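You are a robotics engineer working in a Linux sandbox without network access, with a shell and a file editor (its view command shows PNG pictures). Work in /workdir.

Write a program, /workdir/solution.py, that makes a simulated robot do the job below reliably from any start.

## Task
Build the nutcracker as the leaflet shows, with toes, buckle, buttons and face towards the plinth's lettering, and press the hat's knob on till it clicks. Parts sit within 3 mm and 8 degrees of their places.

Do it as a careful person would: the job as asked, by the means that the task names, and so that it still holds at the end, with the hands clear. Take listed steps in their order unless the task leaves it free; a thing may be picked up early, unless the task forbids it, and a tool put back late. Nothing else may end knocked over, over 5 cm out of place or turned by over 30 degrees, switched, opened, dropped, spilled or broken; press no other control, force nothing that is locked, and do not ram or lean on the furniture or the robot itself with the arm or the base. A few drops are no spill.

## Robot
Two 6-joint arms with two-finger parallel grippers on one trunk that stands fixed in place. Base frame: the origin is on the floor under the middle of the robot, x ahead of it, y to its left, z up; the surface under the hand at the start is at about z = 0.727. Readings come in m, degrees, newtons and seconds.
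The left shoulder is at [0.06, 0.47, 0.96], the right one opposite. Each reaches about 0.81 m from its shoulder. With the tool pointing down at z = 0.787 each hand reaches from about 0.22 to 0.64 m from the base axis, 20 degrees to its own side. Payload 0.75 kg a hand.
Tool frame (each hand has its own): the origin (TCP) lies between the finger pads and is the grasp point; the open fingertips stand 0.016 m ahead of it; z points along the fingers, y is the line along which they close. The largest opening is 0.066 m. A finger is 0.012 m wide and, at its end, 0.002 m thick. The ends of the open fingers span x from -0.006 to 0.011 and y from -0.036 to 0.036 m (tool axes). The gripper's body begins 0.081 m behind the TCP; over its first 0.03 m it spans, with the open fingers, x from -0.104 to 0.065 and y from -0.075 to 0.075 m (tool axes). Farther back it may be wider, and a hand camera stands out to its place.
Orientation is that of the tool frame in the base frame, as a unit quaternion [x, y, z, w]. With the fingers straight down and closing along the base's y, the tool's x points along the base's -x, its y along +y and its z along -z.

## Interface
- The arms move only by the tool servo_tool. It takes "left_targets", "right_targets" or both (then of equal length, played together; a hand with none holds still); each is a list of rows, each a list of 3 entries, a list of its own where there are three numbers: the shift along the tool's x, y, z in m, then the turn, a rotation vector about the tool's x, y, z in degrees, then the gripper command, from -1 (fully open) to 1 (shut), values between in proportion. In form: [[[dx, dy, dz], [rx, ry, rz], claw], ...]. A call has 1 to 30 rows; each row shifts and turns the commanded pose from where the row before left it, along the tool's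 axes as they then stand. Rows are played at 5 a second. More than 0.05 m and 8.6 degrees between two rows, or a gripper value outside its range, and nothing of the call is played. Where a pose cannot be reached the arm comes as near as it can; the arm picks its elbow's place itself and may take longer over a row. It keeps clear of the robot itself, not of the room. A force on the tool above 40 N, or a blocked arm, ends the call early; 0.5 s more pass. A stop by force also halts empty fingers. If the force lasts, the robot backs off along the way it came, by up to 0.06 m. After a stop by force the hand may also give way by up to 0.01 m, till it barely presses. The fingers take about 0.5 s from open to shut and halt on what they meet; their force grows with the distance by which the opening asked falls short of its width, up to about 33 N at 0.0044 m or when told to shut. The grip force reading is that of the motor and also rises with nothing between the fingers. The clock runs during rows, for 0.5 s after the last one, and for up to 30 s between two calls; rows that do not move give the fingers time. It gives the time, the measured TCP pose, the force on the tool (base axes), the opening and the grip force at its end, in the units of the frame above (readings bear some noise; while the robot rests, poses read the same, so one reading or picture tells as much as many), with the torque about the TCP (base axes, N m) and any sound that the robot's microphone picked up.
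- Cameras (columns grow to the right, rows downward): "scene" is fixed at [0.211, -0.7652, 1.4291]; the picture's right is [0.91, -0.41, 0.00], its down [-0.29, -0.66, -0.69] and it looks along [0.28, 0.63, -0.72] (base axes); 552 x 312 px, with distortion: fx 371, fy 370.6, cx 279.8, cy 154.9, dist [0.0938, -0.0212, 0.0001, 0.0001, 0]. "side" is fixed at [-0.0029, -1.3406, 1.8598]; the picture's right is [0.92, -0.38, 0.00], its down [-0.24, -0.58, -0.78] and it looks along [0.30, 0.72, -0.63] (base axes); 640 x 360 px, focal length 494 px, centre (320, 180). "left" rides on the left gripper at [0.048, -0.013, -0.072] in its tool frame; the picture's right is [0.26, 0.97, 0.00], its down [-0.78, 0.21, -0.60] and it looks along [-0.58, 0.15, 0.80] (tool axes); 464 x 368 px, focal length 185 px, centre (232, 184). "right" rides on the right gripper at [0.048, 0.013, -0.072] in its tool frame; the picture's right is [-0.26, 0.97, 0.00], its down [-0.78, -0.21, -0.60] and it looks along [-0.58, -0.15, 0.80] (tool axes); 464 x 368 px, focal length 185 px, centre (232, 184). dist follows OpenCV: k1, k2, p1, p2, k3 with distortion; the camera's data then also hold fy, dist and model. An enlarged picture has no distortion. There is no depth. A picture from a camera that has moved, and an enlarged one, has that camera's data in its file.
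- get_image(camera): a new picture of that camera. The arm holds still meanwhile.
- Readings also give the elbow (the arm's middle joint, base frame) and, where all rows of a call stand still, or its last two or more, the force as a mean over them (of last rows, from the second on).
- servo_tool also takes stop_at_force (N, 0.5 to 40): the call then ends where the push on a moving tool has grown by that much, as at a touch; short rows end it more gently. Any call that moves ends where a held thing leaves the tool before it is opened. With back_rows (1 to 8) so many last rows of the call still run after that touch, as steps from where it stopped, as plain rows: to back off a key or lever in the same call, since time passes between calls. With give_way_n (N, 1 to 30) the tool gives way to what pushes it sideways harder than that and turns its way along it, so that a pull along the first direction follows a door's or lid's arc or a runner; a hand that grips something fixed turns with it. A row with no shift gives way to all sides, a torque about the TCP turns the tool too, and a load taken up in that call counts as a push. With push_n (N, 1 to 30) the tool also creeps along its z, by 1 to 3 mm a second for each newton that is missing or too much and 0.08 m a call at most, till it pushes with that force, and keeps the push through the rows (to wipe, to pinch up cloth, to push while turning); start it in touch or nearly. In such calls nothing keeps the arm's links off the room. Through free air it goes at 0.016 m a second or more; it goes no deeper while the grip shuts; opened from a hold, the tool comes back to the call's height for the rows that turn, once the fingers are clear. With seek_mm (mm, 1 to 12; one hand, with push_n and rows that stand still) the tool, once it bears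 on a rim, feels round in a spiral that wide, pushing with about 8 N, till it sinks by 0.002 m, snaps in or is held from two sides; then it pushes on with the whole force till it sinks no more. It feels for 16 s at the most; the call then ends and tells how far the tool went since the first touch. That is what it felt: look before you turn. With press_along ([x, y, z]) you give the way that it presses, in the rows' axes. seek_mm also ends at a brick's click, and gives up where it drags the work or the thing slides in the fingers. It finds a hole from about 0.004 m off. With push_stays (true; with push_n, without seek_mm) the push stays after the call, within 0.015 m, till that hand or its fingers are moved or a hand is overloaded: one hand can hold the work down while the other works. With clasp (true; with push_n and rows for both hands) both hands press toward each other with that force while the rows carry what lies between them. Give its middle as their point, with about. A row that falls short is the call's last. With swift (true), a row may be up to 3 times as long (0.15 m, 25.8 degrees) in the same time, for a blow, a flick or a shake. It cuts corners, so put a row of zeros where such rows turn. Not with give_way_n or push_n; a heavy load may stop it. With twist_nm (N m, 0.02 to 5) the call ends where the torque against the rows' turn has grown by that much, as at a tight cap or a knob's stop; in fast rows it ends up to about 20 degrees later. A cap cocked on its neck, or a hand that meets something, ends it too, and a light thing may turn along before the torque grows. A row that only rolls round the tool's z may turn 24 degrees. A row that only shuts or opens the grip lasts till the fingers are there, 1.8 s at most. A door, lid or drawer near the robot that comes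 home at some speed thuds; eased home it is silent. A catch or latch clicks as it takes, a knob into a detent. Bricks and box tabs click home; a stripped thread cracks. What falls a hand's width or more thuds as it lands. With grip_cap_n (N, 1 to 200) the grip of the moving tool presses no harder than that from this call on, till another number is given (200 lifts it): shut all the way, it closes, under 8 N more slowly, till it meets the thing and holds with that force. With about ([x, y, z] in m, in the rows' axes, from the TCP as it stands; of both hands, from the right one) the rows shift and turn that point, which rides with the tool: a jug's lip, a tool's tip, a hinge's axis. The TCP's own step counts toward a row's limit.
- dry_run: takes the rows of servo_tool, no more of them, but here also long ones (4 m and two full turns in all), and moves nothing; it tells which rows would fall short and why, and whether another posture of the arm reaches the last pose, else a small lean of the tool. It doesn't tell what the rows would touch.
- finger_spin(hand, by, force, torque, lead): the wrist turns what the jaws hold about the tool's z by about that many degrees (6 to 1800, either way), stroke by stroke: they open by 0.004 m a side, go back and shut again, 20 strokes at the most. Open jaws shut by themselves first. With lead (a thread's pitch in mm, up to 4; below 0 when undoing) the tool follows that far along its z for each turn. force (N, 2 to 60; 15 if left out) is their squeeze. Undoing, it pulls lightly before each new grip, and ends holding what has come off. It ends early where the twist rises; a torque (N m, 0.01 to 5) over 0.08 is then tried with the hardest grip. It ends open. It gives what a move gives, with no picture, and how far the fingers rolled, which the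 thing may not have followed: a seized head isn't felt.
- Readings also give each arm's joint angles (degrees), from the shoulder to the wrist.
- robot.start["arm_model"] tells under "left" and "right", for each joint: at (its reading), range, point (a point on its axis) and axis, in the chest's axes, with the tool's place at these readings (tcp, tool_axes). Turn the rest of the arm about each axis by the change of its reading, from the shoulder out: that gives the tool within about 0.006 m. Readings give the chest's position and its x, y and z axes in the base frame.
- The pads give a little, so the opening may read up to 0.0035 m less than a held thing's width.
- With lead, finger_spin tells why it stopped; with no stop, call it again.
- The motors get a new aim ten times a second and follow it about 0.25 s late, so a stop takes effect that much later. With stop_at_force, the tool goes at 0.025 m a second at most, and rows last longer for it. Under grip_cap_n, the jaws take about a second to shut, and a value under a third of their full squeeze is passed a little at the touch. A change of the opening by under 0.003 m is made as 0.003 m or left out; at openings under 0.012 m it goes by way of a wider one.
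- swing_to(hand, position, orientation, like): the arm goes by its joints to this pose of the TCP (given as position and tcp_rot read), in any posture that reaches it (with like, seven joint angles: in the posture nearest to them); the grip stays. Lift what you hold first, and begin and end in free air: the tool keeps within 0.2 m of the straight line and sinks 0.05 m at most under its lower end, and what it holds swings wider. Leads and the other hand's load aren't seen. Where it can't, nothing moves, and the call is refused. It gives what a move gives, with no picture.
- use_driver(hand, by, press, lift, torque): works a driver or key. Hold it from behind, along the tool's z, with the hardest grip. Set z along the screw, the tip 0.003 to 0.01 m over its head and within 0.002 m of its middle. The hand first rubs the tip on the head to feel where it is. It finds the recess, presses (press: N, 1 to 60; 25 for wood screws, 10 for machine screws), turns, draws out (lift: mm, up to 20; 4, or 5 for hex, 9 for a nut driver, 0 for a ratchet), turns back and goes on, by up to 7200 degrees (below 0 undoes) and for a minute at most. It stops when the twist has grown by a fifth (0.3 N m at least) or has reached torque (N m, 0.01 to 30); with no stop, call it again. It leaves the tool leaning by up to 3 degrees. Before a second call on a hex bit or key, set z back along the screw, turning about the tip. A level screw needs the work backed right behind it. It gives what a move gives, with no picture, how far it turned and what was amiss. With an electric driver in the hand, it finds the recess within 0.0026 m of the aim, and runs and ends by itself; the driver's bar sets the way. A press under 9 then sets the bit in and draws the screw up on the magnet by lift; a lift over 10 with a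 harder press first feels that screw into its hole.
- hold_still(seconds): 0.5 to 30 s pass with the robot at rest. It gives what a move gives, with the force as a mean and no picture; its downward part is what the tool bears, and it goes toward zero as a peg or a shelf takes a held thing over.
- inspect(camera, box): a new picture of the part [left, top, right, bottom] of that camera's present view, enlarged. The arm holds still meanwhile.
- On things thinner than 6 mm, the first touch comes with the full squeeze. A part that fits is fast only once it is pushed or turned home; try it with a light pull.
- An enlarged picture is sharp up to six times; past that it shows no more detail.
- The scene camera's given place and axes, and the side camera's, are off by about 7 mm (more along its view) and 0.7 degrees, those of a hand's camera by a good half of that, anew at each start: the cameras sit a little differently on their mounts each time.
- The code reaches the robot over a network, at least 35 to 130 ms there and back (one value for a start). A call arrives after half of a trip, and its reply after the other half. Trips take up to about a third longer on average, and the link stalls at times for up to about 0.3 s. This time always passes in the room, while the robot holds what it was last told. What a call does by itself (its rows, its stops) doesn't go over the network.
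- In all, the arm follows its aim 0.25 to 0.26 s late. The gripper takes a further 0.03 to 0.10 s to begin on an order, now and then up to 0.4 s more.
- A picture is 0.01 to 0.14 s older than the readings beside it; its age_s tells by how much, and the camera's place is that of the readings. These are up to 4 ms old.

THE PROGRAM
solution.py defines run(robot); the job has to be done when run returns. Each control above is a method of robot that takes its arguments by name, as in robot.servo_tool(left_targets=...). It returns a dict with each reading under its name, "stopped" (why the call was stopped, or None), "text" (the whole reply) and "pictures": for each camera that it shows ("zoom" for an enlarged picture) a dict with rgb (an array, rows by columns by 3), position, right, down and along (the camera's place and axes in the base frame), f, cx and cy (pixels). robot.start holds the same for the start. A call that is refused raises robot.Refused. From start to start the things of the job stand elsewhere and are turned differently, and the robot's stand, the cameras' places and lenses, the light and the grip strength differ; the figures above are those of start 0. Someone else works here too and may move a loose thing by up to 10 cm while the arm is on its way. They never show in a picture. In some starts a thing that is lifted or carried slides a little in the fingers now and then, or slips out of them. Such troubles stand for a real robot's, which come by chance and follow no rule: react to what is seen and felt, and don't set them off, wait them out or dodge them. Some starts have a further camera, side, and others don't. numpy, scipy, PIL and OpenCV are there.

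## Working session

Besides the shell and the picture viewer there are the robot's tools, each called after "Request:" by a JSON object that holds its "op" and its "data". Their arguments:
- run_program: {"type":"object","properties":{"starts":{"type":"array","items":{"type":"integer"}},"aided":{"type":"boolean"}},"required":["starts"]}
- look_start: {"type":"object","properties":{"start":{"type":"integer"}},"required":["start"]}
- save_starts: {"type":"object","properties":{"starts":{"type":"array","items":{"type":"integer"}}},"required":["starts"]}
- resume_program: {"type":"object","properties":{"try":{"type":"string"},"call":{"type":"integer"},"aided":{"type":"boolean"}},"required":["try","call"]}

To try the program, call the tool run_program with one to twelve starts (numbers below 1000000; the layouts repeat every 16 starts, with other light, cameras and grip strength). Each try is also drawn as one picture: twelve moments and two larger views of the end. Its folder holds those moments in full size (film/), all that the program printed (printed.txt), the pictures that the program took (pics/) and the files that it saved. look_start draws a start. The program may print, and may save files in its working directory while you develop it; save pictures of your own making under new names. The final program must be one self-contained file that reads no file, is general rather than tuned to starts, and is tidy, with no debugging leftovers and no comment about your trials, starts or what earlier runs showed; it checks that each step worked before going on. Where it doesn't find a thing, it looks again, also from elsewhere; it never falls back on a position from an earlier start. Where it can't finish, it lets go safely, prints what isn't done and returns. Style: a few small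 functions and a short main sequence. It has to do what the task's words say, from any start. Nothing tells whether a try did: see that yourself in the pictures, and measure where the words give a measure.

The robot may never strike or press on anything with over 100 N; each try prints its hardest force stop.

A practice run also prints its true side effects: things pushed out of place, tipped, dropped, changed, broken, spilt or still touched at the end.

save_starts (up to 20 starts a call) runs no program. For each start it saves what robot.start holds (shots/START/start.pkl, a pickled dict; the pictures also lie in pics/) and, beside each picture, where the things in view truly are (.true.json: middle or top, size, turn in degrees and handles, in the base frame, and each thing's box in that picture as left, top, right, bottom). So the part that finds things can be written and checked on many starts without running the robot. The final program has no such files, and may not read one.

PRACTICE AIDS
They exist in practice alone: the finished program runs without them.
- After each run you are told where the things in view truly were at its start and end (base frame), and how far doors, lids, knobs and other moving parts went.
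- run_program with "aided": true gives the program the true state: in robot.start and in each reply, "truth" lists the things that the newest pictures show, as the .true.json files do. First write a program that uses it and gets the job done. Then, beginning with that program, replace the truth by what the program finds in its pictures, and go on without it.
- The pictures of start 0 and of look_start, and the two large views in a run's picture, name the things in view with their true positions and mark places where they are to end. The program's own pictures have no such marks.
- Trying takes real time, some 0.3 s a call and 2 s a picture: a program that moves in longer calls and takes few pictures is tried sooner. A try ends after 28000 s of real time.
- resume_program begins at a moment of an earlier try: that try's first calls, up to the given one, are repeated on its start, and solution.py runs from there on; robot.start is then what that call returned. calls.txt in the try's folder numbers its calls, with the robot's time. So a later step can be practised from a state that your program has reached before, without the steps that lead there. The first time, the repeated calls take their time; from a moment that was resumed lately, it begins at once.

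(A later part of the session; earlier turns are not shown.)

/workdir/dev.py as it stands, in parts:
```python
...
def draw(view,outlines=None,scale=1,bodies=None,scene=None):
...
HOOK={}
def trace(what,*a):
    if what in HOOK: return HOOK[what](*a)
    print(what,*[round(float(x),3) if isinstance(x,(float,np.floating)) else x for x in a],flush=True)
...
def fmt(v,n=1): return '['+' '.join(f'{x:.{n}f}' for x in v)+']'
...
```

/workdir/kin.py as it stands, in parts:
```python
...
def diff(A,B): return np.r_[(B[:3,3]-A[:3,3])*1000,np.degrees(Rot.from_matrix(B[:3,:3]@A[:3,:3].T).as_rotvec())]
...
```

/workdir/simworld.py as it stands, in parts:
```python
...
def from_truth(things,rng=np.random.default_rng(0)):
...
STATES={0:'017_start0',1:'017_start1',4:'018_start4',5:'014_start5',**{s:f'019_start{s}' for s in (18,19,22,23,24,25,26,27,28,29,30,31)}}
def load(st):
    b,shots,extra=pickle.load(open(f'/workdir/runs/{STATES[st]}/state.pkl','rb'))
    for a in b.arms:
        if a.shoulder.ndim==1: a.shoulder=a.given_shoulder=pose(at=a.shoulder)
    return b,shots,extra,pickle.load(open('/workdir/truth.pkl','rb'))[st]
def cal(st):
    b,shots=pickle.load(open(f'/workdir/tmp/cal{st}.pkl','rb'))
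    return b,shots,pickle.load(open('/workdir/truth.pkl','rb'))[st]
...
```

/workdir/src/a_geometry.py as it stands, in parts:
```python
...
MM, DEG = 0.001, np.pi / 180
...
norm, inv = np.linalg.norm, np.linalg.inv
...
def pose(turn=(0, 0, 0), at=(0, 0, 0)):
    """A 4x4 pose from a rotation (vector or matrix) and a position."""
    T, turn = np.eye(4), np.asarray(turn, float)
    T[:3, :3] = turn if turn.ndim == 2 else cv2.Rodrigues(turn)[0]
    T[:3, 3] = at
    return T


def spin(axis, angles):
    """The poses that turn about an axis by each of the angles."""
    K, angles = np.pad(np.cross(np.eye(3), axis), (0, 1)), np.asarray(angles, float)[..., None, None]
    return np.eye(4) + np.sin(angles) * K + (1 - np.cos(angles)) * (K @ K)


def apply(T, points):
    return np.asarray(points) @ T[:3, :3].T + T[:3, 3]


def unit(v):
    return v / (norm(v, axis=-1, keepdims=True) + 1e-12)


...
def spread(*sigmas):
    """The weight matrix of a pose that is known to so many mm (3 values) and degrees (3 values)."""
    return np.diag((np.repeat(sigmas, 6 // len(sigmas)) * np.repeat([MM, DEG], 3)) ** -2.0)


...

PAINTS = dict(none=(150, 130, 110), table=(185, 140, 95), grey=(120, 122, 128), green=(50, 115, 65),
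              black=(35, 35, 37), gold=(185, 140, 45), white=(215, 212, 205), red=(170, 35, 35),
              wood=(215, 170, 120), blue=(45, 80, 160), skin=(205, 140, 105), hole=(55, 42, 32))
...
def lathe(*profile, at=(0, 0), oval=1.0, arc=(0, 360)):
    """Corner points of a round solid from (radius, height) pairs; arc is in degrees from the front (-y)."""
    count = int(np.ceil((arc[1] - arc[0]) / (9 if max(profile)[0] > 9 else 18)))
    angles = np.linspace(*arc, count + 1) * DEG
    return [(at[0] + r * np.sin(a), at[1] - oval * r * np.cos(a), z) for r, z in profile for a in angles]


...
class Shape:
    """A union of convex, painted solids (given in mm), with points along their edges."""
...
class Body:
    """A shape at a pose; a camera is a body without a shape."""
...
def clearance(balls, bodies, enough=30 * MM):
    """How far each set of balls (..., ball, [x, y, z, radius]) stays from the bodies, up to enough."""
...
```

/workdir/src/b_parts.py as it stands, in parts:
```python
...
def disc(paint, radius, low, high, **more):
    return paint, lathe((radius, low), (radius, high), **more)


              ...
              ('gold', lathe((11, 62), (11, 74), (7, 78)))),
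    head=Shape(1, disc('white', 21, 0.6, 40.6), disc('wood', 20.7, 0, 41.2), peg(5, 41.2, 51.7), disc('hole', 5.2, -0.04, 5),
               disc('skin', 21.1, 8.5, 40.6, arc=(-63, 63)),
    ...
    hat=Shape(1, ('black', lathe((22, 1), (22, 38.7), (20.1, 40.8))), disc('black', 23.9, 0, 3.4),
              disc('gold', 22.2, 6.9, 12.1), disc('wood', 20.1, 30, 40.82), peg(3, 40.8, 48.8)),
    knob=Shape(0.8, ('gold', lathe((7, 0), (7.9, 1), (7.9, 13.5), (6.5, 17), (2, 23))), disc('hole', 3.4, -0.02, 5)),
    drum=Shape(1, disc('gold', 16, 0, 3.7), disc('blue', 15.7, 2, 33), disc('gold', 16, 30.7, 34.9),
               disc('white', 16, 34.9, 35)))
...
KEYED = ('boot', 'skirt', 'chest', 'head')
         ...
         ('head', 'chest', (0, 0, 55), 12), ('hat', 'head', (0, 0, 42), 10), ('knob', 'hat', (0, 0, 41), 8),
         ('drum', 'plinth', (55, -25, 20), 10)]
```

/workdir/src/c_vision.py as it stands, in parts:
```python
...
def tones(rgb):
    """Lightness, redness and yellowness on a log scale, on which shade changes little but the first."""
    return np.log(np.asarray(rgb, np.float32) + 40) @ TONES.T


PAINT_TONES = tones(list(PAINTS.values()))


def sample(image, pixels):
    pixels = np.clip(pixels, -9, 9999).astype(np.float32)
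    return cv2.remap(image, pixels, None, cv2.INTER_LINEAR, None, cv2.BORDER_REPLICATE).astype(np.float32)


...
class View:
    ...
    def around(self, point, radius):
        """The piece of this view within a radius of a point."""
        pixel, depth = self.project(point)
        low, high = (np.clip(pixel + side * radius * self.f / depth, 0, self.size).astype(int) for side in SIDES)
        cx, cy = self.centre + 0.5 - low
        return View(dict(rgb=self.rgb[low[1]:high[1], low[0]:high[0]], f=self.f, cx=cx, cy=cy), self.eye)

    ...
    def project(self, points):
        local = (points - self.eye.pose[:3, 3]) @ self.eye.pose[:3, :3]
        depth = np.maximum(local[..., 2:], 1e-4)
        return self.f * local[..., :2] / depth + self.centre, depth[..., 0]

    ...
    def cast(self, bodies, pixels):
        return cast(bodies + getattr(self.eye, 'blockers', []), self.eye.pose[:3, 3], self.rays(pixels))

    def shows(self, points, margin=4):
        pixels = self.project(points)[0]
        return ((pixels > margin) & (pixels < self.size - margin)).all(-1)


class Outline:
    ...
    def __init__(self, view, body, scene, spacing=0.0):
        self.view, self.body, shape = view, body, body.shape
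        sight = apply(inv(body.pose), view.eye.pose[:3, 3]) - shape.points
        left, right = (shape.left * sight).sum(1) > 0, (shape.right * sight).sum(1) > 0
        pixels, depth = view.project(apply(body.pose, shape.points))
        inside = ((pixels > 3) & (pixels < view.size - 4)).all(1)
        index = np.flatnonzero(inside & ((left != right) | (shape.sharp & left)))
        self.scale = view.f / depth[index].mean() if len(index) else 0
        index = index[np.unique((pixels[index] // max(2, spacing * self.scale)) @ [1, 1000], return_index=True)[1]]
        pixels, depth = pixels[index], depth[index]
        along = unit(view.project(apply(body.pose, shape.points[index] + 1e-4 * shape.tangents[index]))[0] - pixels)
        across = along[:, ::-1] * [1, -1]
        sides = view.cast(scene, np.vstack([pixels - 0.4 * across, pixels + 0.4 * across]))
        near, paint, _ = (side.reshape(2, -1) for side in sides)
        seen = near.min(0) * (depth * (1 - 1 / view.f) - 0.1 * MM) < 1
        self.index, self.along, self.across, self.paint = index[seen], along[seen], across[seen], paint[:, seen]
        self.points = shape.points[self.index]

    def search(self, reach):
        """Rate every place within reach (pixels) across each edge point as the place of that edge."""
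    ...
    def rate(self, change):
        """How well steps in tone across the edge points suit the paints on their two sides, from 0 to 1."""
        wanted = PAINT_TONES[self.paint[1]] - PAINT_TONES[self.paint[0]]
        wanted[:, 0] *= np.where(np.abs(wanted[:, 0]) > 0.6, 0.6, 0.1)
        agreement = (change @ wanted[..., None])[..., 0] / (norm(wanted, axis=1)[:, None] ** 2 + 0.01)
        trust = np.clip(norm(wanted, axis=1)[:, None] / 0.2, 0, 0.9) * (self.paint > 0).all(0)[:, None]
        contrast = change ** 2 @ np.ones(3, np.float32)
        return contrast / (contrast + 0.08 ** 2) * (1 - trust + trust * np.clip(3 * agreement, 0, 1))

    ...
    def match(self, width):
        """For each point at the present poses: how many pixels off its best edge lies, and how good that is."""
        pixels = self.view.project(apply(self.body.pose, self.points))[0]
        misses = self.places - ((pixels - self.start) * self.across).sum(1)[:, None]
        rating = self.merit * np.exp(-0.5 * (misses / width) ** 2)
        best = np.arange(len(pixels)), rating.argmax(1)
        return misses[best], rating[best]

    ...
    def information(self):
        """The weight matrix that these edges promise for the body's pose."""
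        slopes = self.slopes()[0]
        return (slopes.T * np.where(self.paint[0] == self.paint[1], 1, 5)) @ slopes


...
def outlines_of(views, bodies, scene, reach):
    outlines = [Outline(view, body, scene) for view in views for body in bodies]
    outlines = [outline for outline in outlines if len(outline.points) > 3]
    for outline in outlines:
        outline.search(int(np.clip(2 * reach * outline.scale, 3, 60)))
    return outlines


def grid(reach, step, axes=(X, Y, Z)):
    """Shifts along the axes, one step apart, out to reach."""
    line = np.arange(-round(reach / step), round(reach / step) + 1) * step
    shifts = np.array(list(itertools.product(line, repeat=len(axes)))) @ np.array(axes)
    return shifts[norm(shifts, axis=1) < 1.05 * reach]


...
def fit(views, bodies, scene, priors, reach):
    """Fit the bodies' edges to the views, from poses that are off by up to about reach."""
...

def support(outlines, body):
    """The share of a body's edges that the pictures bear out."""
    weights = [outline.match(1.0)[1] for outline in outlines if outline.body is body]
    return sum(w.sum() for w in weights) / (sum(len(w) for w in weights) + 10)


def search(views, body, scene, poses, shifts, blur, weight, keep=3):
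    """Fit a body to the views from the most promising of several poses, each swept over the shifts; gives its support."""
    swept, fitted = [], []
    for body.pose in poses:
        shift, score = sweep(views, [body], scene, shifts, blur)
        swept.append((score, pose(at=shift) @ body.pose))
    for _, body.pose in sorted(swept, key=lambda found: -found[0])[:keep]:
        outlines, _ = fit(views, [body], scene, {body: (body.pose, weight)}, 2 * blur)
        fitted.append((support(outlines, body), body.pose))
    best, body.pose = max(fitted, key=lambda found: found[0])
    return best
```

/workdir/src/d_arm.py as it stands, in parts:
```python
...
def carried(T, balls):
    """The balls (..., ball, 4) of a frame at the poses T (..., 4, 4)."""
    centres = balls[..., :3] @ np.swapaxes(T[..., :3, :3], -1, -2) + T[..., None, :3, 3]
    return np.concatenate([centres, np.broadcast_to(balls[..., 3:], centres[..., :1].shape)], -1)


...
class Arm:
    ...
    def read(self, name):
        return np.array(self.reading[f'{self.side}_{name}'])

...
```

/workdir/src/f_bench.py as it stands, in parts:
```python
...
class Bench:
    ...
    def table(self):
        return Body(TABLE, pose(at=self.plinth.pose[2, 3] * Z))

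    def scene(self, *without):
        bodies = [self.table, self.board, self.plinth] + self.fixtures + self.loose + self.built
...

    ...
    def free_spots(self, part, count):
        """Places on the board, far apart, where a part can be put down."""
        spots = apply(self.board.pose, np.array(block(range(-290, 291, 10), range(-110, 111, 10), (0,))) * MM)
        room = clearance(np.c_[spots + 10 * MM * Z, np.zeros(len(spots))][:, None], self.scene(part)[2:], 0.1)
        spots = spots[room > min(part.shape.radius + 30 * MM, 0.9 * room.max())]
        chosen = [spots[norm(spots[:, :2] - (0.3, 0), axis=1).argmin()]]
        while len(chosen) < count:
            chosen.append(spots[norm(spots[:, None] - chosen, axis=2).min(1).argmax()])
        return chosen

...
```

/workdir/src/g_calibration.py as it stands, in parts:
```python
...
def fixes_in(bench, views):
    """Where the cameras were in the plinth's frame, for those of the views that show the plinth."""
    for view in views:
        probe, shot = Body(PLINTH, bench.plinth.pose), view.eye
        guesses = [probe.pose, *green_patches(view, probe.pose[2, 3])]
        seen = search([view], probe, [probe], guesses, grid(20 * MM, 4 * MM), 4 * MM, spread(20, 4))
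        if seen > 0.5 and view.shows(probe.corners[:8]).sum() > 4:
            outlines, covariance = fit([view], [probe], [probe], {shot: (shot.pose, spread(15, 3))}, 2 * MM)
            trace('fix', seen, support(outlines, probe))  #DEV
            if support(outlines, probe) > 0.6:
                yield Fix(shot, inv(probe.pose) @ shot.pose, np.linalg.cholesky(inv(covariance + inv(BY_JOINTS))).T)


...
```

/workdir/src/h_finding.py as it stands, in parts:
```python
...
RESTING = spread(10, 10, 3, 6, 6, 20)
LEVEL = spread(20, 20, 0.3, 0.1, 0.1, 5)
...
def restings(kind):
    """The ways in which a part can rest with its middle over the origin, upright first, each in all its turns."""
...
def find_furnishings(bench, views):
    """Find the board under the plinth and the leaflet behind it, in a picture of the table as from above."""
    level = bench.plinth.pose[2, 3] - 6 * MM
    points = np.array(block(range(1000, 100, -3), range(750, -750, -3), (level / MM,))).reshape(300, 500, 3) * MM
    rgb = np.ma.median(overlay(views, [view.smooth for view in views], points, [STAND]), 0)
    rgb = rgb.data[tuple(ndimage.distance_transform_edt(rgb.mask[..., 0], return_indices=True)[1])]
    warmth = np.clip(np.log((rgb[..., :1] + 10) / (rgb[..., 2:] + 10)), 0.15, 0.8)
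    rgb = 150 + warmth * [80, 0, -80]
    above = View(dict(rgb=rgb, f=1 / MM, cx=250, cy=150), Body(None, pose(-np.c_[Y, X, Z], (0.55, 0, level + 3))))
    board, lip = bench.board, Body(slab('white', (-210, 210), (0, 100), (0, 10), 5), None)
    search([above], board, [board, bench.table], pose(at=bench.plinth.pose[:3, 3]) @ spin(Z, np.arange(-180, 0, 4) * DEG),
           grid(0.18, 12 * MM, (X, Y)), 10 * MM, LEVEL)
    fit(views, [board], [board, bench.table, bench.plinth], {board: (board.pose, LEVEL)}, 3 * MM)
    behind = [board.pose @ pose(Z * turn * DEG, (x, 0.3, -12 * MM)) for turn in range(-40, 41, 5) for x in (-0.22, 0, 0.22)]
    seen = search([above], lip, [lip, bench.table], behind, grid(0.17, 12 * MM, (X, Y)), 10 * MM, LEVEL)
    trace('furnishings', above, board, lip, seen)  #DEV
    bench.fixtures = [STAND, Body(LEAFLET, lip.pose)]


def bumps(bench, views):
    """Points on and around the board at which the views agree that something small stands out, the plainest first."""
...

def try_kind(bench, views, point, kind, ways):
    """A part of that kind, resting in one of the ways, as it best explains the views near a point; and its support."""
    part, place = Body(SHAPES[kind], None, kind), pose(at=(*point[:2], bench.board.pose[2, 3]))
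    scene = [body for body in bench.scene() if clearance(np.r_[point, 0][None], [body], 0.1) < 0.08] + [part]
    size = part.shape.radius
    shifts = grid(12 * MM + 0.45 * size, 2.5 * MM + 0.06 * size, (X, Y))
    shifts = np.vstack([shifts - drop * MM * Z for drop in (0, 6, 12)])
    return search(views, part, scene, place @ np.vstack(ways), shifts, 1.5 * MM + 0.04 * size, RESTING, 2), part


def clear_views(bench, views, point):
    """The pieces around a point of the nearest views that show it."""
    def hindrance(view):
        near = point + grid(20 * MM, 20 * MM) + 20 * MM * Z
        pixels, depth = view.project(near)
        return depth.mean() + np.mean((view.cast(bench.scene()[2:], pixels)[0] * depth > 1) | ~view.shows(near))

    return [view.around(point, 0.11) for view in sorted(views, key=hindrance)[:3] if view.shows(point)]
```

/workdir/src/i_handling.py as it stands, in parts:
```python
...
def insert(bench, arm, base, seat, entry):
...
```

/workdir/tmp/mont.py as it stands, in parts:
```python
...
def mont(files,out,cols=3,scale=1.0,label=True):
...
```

View /workdir/tmp/a.png

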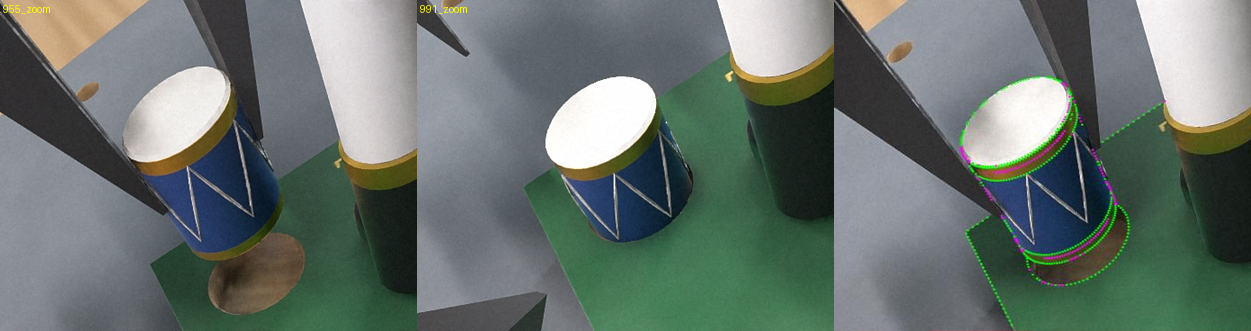

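```bash
cd /workdir && ./py - <<'E'
p='src/a_geometry.py'; s=open(p).read()
a=s.index("PAINTS = dict"); b=s.index("PAINT = ")
s=s[:a]+'''PAINTS = dict(none=(150, 130, 110), table=(175, 140, 100), grey=(130, 131, 135), green=(50, 115, 65),
              black=(42, 42, 42), gold=(175, 135, 50), white=(215, 212, 208), red=(165, 42, 42),
              wood=(225, 195, 155), blue=(55, 85, 155), skin=(205, 155, 125), hole=(70, 55, 40))
'''+s[b:]
open(p,'w').write(s)
p='src/b_parts.py'; s=open(p).read()
s=s.replace("""drum=Shape(1, disc('gold', 16, 0, 3.7), disc('blue', 15.7, 2, 33), disc('gold', 16, 30.7, 34.9),""","""drum=Shape(1, ('gold', lathe((15.2, 0), (15.9, 3.7))), disc('blue', 15.9, 3.7, 30.7), disc('gold', 16, 30.7, 34.9),""")
s=s.replace("(55, -25, 20), 10)","(55, -25, 22), 8)")
open(p,'w').write(s)
p='src/c_vision.py'; s=open(p).read()
s=s.replace("""        self.points = shape.points[self.index]
""","""        self.points = shape.points[self.index]
        self.plainness = np.clip(norm(PAINT_TONES[self.paint[1]] - PAINT_TONES[self.paint[0]], axis=1) / 0.3, 0.15, 1)
""")
s=s.replace("np.where(self.paint[0] == self.paint[1], 1, 5)","5 * self.plainness")
a=s.index("def support"); b=s.index("def search(views")
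s=s[:a]+'''def support(outlines, body):
    """The share of a body's edges that the pictures bear out."""
    its = [outline for outline in outlines if outline.body is body]
    return sum(each.match(1.0)[1] @ each.plainness for each in its) / (sum(each.plainness.sum() for each in its) + 8)


def likeness(views, body, scene):
    """How well the colours within a body's outline suit its paints, from 0 to 1."""
    ratings = [0]
    for view in views:
        corners = np.clip(view.project(body.corners)[0], 0, view.size - 1)
        pixels = np.dstack(np.meshgrid(*np.linspace(corners.min(0), corners.max(0), 24).T)).reshape(-1, 2)
        _, paint, which = view.cast(scene, pixels)
        wanted = PAINT_TONES[paint]
        leeway = [0.5, 0.08, 0.08] + np.outer(norm(wanted[:, 1:], axis=1), [0, 0.3, 0.3])
        misses = (tones(sample(view.smooth, pixels[None])[0]) - wanted) / leeway
        ratings += list(np.exp(-0.5 * norm(misses, axis=1) ** 2)[which == scene.index(body)])
    return np.mean(ratings)


'''+s[b:]
open(p,'w').write(s)
p='src/h_finding.py'; s=open(p).read()
s=s.replace("""    fit(views, [board], [board, bench.table, bench.plinth], {board: (board.pose, LEVEL)}, 3 * MM)
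""","""    priors = {board: (board.pose, LEVEL), **{view.eye: (view.eye.expected, spread(1.5, 0.3)) for view in views}}
    fit(views, [board, bench.plinth], [board, bench.table, bench.plinth] + bench.built, priors, 6 * MM)
""")
open(p,'w').write(s)
E
cat > tmp/f7.py <<'E'
from simworld import *
HOOK['furnishings']=lambda *a:0
for st in sorted(STATES,key=lambda s:s%16):
    b,views,tr=cal(st); find_furnishings(b,views); out=[]
    for v in views:
        p=apply(b.board.pose,[-.3*v.eye.arm.sign,0,0]); out.append(norm(apply(v.eye.pose@inv(v.eye.expected),p)-p)*1000)
    print(st,fmt(out)); pickle.dump((b,views),open(f'tmp/cal{st}.pkl','wb'))
E
./py tmp/f7.py
```

```text
0 [0.3 0.8 0.8 0.6 0.5 0.6 0.5 0.3 0.6 0.7]
1 [0.6 0.4 0.2 0.6 0.4 1.1 1.5 0.3 1.0 1.5]
18 [0.3 0.9 0.6 1.3 0.8 0.8 0.7 0.7 0.5 0.3]
19 [1.0 0.5 0.5 0.6 1.0 1.9 1.3 1.1 0.5 1.0]
4 [1.1 0.6 1.1 0.2 0.7 1.0 1.5 0.8 0.5 0.8]
5 [1.8 2.4 0.7 0.1 0.3 1.1 1.3 1.1 0.6 0.4]
22 [1.3 1.5 0.8 0.7 0.5 0.4 0.9 0.5 0.7 0.3]
23 [4.0 3.8 3.3 2.7 2.6 3.5 2.2 3.3 2.4 2.3]
24 [3.4 1.6 1.2 1.5 0.3 1.7 2.2 0.9 0.3 0.8]
25 [0.9 0.5 1.0 0.5 0.9 0.6 0.6 0.4 0.4 0.6]
26 [0.9 0.5 1.0 0.4 1.1 0.8 1.4 1.4 0.4 1.1]
27 [1.0 1.8 1.5 0.5 1.7 1.4 1.2 1.0 1.0 1.5]
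28 [1.2 1.5 0.9 0.9 0.6 0.5 0.6 0.6 0.6 0.2]
29 [1.3 1.5 1.2 0.8 1.2 1.1 0.6 0.7 0.7 0.9]
30 [0.9 0.5 0.4 0.6 0.8 0.1 0.5 0.6 0.3 0.7]
31 [1.2 0.6 1.0 0.6 0.7 0.8 1.3 1.4 1.0 1.2]
```

```bash
cd /workdir && cat > tmp/f8.py <<'E'
from simworld import *
G=collections.defaultdict(list); B=collections.defaultdict(list)
for st in (5,31,4,29,30,18):
    b,views,tr=cal(st); L,pl,bo=from_truth(tr); C=b.board.pose@inv(bo.pose)
    for p,F in pickle.load(open(f'tmp/hyp{st}.pkl','rb')):
        V=clear_views(b,views,p)
        for s,k,T,ok in F:
            if s<.25: continue
            x=Body(SHAPES[k],T,k); sc=b.scene()+[x]; o,_=fit(V,[x],sc,{x:(T,RESTING)},1.5*MM); s=support(o,x); l=likeness(V,x,sc)
            d=min(norm(x.middle-apply(C,q.middle)) for q in L if q.name==k)
            (G if d<.012 else B)[k].append((round(s*l*100),round(s*100),round(l*100),st))
for k in SHAPES: print(k,'good',*['%d=%dx%d@%d'%g for g in sorted(G[k])[:5]],'| med',np.median(G[k],0)[:3],'| bad',*['%d=%dx%d@%d'%g for g in sorted(B[k])[::-1][:4]])
E
./py tmp/f8.py
```

```text
boot good 5=18x29@18 11=39x28@31 23=60x38@30 37=69x54@29 37=72x51@31 | med [43. 68. 63.] | bad 30=54x56@4 19=28x69@31 14=30x47@5 14=26x52@31
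leg good 47=57x83@30 48=54x91@5 48=58x83@30 51=69x75@5 52=69x75@5 | med [59. 72. 84.] | bad 55=70x79@31 53=58x92@31 31=38x81@5 28=36x78@5
skirt good 31=70x45@30 34=72x47@4 37=72x51@29 43=75x57@5 49=81x61@18 | med [37. 72. 51.] | bad 15=32x47@5 13=32x43@5 13=27x49@5 12=29x43@5
chest good 35=71x49@30 35=72x49@30 37=70x52@31 41=74x55@30 43=72x59@18 | med [43.5 74.  59.5] | bad 42=57x73@5 32=44x72@5 23=36x63@5 10=21x48@5
arm good 32=77x41@29 40=66x60@18 41=69x59@31 41=72x57@30 42=69x61@30 | med [45. 72. 61.] | bad 27=47x57@18 16=29x54@5 7=30x21@31 7=28x24@29
head good 18=42x42@29 34=50x67@30 35=52x67@30 40=67x59@18 48=67x71@5 | med [48. 67. 71.] | bad 37=54x68@5 35=54x65@5 27=53x52@30 27=53x50@30
hat good 21=58x36@31 21=60x34@31 21=61x34@31 24=63x39@5 29=68x43@29 | med [30. 65. 45.] | bad 15=28x53@31 15=27x53@4 14=26x53@4 13=27x47@18
knob good 26=37x69@5 26=42x61@29 29=47x62@18 31=47x64@31 31=64x48@4 | med [35.  63.5 61. ] | bad 25=70x36@4 24=49x50@31 24=35x68@5 19=65x30@5
drum good 4=23x16@5 6=47x14@30 21=57x37@30 25=33x75@4 28=69x40@5 | med [26.5 49.5 52. ] | bad 11=23x48@5 8=18x42@30 5=37x13@4 4=39x10@30
```

```bash
cd /workdir && ./py - <<'E'
p='src/c_vision.py'; s=open(p).read()
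s=s.replace("leeway = [0.5, 0.08, 0.08] + np.outer(norm(wanted[:, 1:], axis=1), [0, 0.3, 0.3])","leeway = [0.65, 0.09, 0.09] + np.outer(norm(wanted[:, 1:], axis=1), [0, 0.3, 0.3])")
s=s.replace("fitted.append((support(outlines, body), body.pose))","fitted.append((support(outlines, body) * likeness(views, body, scene) ** 0.5, body.pose))")
s=s.replace("each swept over the shifts; gives its support.","each swept over the shifts; rates the fit.")
open(p,'w').write(s)
p='src/g_calibration.py'; s=open(p).read()
s=s.replace("if seen > 0.5 and","if seen > 0.35 and")
open(p,'w').write(s)
p='src/h_finding.py'; s=open(p).read()
a=s.index("def try_kind"); b=s.index("def clear_views")
s=s[:a]+s[b:]+'''

def try_kind(bench, views, point, kind, upright):
    """A part of that kind, upright or not, as it best explains the views near a point; and how well it does."""
    part, place = Body(SHAPES[kind], None, kind), pose(at=(*point[:2], bench.board.pose[2, 3]))
    scene = [body for body in bench.scene() if clearance(np.r_[point, 0][None], [body], 0.1) < 0.08] + [part]
    size, (standing, *others) = part.shape.radius, restings(kind)
    shifts = grid(12 * MM + 0.45 * size, 2.5 * MM + 0.06 * size, (X, Y))
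    shifts = np.vstack([shifts - drop * MM * Z for drop in (0, 6, 12)])
    local = apply(inv(bench.board.pose), point)
    for axis in np.flatnonzero(np.abs(np.abs(local) - BOARD.half)[:2] < size):
        others.append(spin(np.cross(Z, bench.board.pose[:3, axis]), np.sign(local[axis]) * 20 * DEG) @ standing)
    poses = place @ (standing if upright else np.vstack(others))
    return search(views, part, scene, poses, shifts, 1.5 * MM + 0.04 * size, RESTING), part


def best_kit(bench, found, least):
    """The best rated of the found parts, as many of each kind as are not built in yet, and the kinds that lack."""
    parts, lacking = [], collections.Counter(step[0] for step in STEPS[len(bench.built):])
    for rating, part in sorted(found, key=lambda pair: -pair[0]):
        if rating > least and lacking[part.name] and clearance(carried(part.pose, part.shape.balls), parts) > -5 * MM:
            parts.append(part)
            lacking[part.name] -= 1
    return parts, list(+lacking)


def survey(bench, views):
    """Find the board, the leaflet and the loose parts in views of the whole table."""
    find_furnishings(bench, views)
    bench.loose, found = [], []
    spots = [(point, clear_views(bench, views, point)) for point in bumps(bench, views)]
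    for upright, (point, pieces) in itertools.product((True, False), spots):
        sure, lacking = best_kit(bench, found, 0.52)
        if clearance(np.r_[point, 0][None], sure) > 8 * MM:
            found += [try_kind(bench, pieces, point, kind, upright) for kind in lacking]
    bench.loose = best_kit(bench, found, 0.25)[0]
    trace('survey', bench, views, found)  #DEV
'''
open(p,'w').write(s)
E
cat > tmp/f9.py <<'E'
from simworld import *
HOOK['furnishings']=HOOK['bump']=lambda *a:0; HOOK['survey']=lambda b,v,f:globals().update(F=f)
for st in map(int,sys.argv[1:]):
    b,views,tr=cal(st); t0=time.time(); L,pl,bo=from_truth(tr); survey(b,views); C=b.board.pose@inv(bo.pose); R={p:r for r,p in F}; out=[]; left=list(b.loose); ims=[]
    for q in L:
        m=apply(C,q.middle); p=min([p for p in left if p.name==q.name],key=lambda p:norm(p.middle-m),default=None)
        if p is None or norm(p.middle-m)>.02: out.append(f'{q.name.upper()}-MISSED'); ims+=[draw(v.around(m,.05),bodies=b.loose,scene=b.scene(),scale=2) for v in clear_views(b,views,m)]; continue
        left.remove(p); tilt=np.degrees(np.arccos(p.pose[2,2])-np.arccos(q.pose[2,2])); yaw=kin.diff(C@q.pose,p.pose)[5] if q.name in KEYED and q.pose[2,2]>.99 else 0
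        out.append(f'{p.name[:2]}{R[p]*100:.0f}'+(f'(d{norm(p.middle-m)*1000:.0f})' if norm(p.middle-m)>.004 else '')+(f'(t{tilt:.0f})' if abs(tilt)>6 else '')+(f'(y{yaw:.0f})' if abs(yaw)>8 else ''))
    for p in left: out.append(f'EXTRA-{p.name}{R[p]*100:.0f}'); ims+=[draw(v.around(p.middle,.05),bodies=[p],scene=b.scene(),scale=2) for v in clear_views(b,views,p.middle)]
    pickle.dump(ims,open(f'tmp/ims{st}.pkl','wb')); pickle.dump((b,views),open(f'tmp/cal{st}.pkl','wb'))
    print(st,*out,f'{time.time()-t0:.0f}s',flush=True)
E
(timeout 560 ./py tmp/f9.py 0 1 18 19 4 5 22 23 > tmp/o1.txt 2>&1 & timeout 560 ./py tmp/f9.py 24 25 26 27 28 29 30 31 > tmp/o2.txt 2>&1; wait); cat tmp/o1.txt tmp/o2.txt
```

```text
0 bo69 le76 bo73 le80 sk65 ch69 ar59 ar66 he56(y12) ha55 dr42 kn54 20s
1 bo69 le68 bo42 le71 sk55 ch53 ar60 ar63 he39(y-111) ha47 dr35(d9) kn57 110s
18 bo52 le81 bo57 le76 sk65(d5) ch56 ar59 ar52 he55(y66) ha48 dr46 kn60 48s
19 bo52 le68 bo52 le57 sk64 ch63 ar61 ar47(d9)(t14) he61 ha61 dr37 kn60 57s
4 bo56 le67 bo54 le71 sk52 ch67(y-180) ar40(d5)(t175) ar62 he66 ha53 dr41 kn64 60s
5 bo52 le63 bo55 le74 sk58 ch60 ar64 ar57(d6) he55(d10) ha43 dr46 kn53 42s
22 bo64 le76 bo53 le72 sk61 ch70(y180) ar62 ar58(d5) he60(y-39) ha55 dr38 kn53 24s
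23 bo61 le60 bo31 le58 sk43 ch56 ar53 ar39 he25(d4)(y51) ha53 dr38 kn63 141s
24 bo69 le77 bo44 le57(d10)(t-16) sk47 ch57 ar68(d4) ar60(d4) he26(d5)(y-114) ha44 dr39 kn61 150s
25 BOOT-MISSED le64 bo70 le75 sk59 ch65 ar55 ar49 he39 ha47 dr41(d11) KNOB-MISSED EXTRA-boot53 EXTRA-knob48 91s
26 bo67 le58 bo67 le60 sk51 ch62(y180) ar57 ar38 he36(d5)(y165) ha38 dr32 kn51 120s
27 bo42 le69 bo71 le64 sk49(y180) ch52 ar53 ar50 he60 ha51 dr44 kn64 162s
```

```bash
cd /workdir && cat > tmp/f10.py <<'E'
from simworld import *
ims=[]
for a in sys.argv[1:]:
    st,k=a.split(':'); b,views,tr=cal(int(st))
    p=[p for p in b.loose if p.name==k][-1]; V=clear_views(b,views,p.middle); o=outlines_of(V,[p],b.scene(),.001); print(a,round(support(o,p),2),round(likeness(V,p,b.scene()),2))
    ims+=[cv2.resize(draw(v.around(p.middle,.05),bodies=[p],scene=b.scene(),scale=2),(170,170)) for v in V]
mont(ims,'tmp/a.png',9,1)
E
./py tmp/f10.py 1:drum 1:head 1:boot 4:arm 19:arm 24:head 24:leg 26:head 26:hat 25:boot 25:knob 27:boot
```

```text
1:drum 0.39 0.66
1:head 0.49 0.61
1:boot 0.57 0.52
4:arm 0.5 0.66
19:arm 0.65 0.52
24:head 0.37 0.51
24:leg 0.65 0.84
26:head 0.48 0.54
26:hat 0.59 0.52
25:boot 0.65 0.73
25:knob 0.69 0.49
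27:boot 0.49 0.35
```

View /workdir/tmp/a.png

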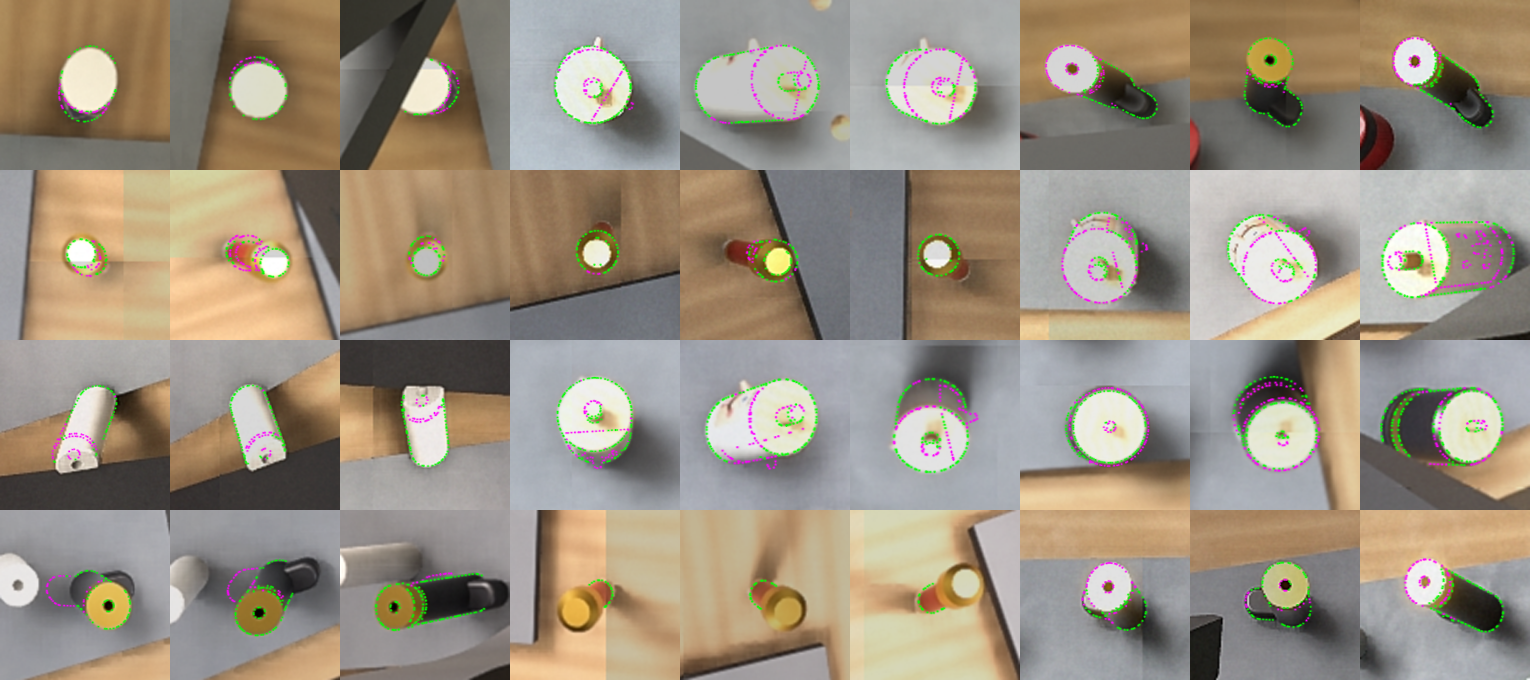

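```bash
cd /workdir && ./py - <<'E'
p='src/a_geometry.py'; s=open(p).read()
s=s.replace("wood=(225, 195, 155), blue","wood=(215, 175, 125), pale=(240, 225, 195), blue").replace("white=(215, 212, 208)","white=(225, 222, 218)").replace(" skin=","\n              skin=")
open(p,'w').write(s)
p='src/b_parts.py'; s=open(p).read()
s=s.replace("disc('wood', 20.7, 0, 41.2)","disc('pale', 20.7, 0, 41.2)").replace("disc('wood', 20.1, 30, 40.82)","disc('pale', 20.1, 30, 40.82)")
open(p,'w').write(s)
p='src/c_vision.py'; s=open(p).read()
s=s.replace("""PAINT_TONES = tones(list(PAINTS.values()))
""","""PAINT_TONES = tones(list(PAINTS.values()))
TRUST = np.array([dict(none=0, pale=0.4, wood=0.6, gold=0.6).get(paint, 0.9) for paint in PAINTS])  # glare bleaches some
""")
s=s.replace("""        trust = np.clip(norm(wanted, axis=1)[:, None] / 0.2, 0, 0.9) * (self.paint > 0).all(0)[:, None]
""","""        trust = np.minimum(norm(wanted, axis=1) / 0.2, TRUST[self.paint].min(0))[:, None]
""")
open(p,'w').write(s)
p='src/h_finding.py'; s=open(p).read()
s=s.replace("""        return depth.mean() + np.mean((view.cast(bench.scene()[2:], pixels)[0] * depth > 1) | ~view.shows(near))

    return [view.around(point, 0.11) for view in sorted(views, key=hindrance)[:3] if view.shows(point)]
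""","""        hidden = (view.cast(bench.scene()[2:], pixels)[0] * depth > 1) | ~view.shows(near)
        return depth.mean() + hidden.mean() + 0.4 * unit(view.eye.pose[:3, 3] - point)[2] ** 6

    return [view.around(point, 0.11) for view in sorted(views, key=hindrance)[:3] if view.shows(point)]


def orient(views, part, scene):
    \"\"\"Fit a part again in all its turns about its own axis, and end for end if it lies; rates the fit.\"\"\"
    turns, length = TURNS[::2 if part.name in KEYED else 36], part.shape.corners[:, 2].max()
    if abs(part.pose[2, 2]) < 0.5:
        turns = np.vstack([turns, pose(X * np.pi, length * Z) @ turns])
    return search(views, part, scene, part.pose @ turns, grid(4.5 * MM, 1.5 * MM), 1.2 * MM, RESTING, 5)
""").replace("of the nearest views that show it","of the views that show it from near and from aside")
s=s.replace("""    return search(views, part, scene, poses, shifts, 1.5 * MM + 0.04 * size, RESTING), part
""","""    rating = search(views, part, scene, poses, shifts, 1.5 * MM + 0.04 * size, RESTING)
    return orient(views, part, scene) if rating > 0.3 else rating, part
""")
s=s.replace("clearance(carried(part.pose, part.shape.balls), parts) > -5 * MM","room(part.middle, parts) > 0.6 * part.shape.half.min()")
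s=s.replace("clearance(np.r_[point, 0][None], [body], 0.1) < 0.08","room(point, [body]) < 0.08").replace("clearance(np.r_[point, 0][None], sure) > 8 * MM","room(point, sure) > 8 * MM").replace("found, 0.52)","found, 0.5)")
open(p,'w').write(s)
p='src/a_geometry.py'; s=open(p).read()
s+='''

def room(points, bodies):
    """How far points are from the bodies, up to 0.1 m."""
    return clearance(np.insert(points, 3, 0, -1)[..., None, :], bodies, 0.1)
'''
open(p,'w').write(s)
p='src/f_bench.py'; s=open(p).read()
s=s.replace("""        room = clearance(np.c_[spots + 10 * MM * Z, np.zeros(len(spots))][:, None], self.scene(part)[2:], 0.1)
        spots = spots[room > min(part.shape.radius + 30 * MM, 0.9 * room.max())]""","""        free = room(spots + 10 * MM * Z, self.scene(part)[2:])
        spots = spots[free > min(part.shape.radius + 30 * MM, 0.9 * free.max())]""")
open(p,'w').write(s)
E
(timeout 570 ./py tmp/f9.py 0 1 18 19 4 5 22 23 > tmp/o1.txt 2>&1 & timeout 570 ./py tmp/f9.py 28 29 30 31 24 25 26 27 > tmp/o2.txt 2>&1; wait); cat tmp/o1.txt tmp/o2.txt
```

```text
0 bo70 le65 bo78 le71 sk69 ch70(y180) ar61 ar67 he42(y-13) ha48 dr54 kn54 73s
1 bo69 le69 bo46 le71 sk56 ch43 ar65 ar66 he49(y-55) ha63 dr52 kn57 150s
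18 bo67 le72 bo57(d8) le70 sk64(d5) ch63 ar64 ar61 he66 ha60 dr52 kn58 23s
19 bo55 le67 BOOT-MISSED le63 sk70 ch63 ar62 ar51 he38(d5)(y104) ha56 dr48 kn60 EXTRA-boot76 79s
4 bo57 le68 bo60 le64 sk51 ch65(y-180) ar51 ar66 he59 ha59 dr47 kn64 20s
5 bo64 le58 bo69 le71 sk59 ch66(y180) ar65 ar60 he52 ha50 dr51 kn54 36s
22 bo75 le72 bo53 le67 sk65 ch64(y-180) ar62 ar58 he58 ha63 dr43 kn46 35s
23 bo68 le58 bo56 le52 sk55 ch67 ar53 ar44 he43(y35) ha43 dr45 kn52 96s
28 bo49 le55 bo76 le64 sk62 ch67 ar67 ar56 he50 ha54 dr46 kn52(d6) 53s
29 bo64 le75 bo72 le65 sk55 ch66(y179) ar65 ar63 he50 ha58 dr44 kn54 70s
30 bo49 le54 bo68 le53 sk50(y180) ch66 ar57 ar56 he47 ha63 dr44 kn49 154s
31 bo52 le64 bo70 le60 sk66(d7)(t8) ch56(y180) ar56 ar63 he61 ha53 dr48 kn70 35s
24 bo70 le78 bo45 le64(d10)(t-13) sk50 ch56 ar64 ar61 he48(d7)(y-163) ha55 dr50 kn45(d8) 156s
25 bo47 le54 bo73 le65 sk59 ch55 ar60 ar54 he57 ha59 dr43 kn44 58s
```

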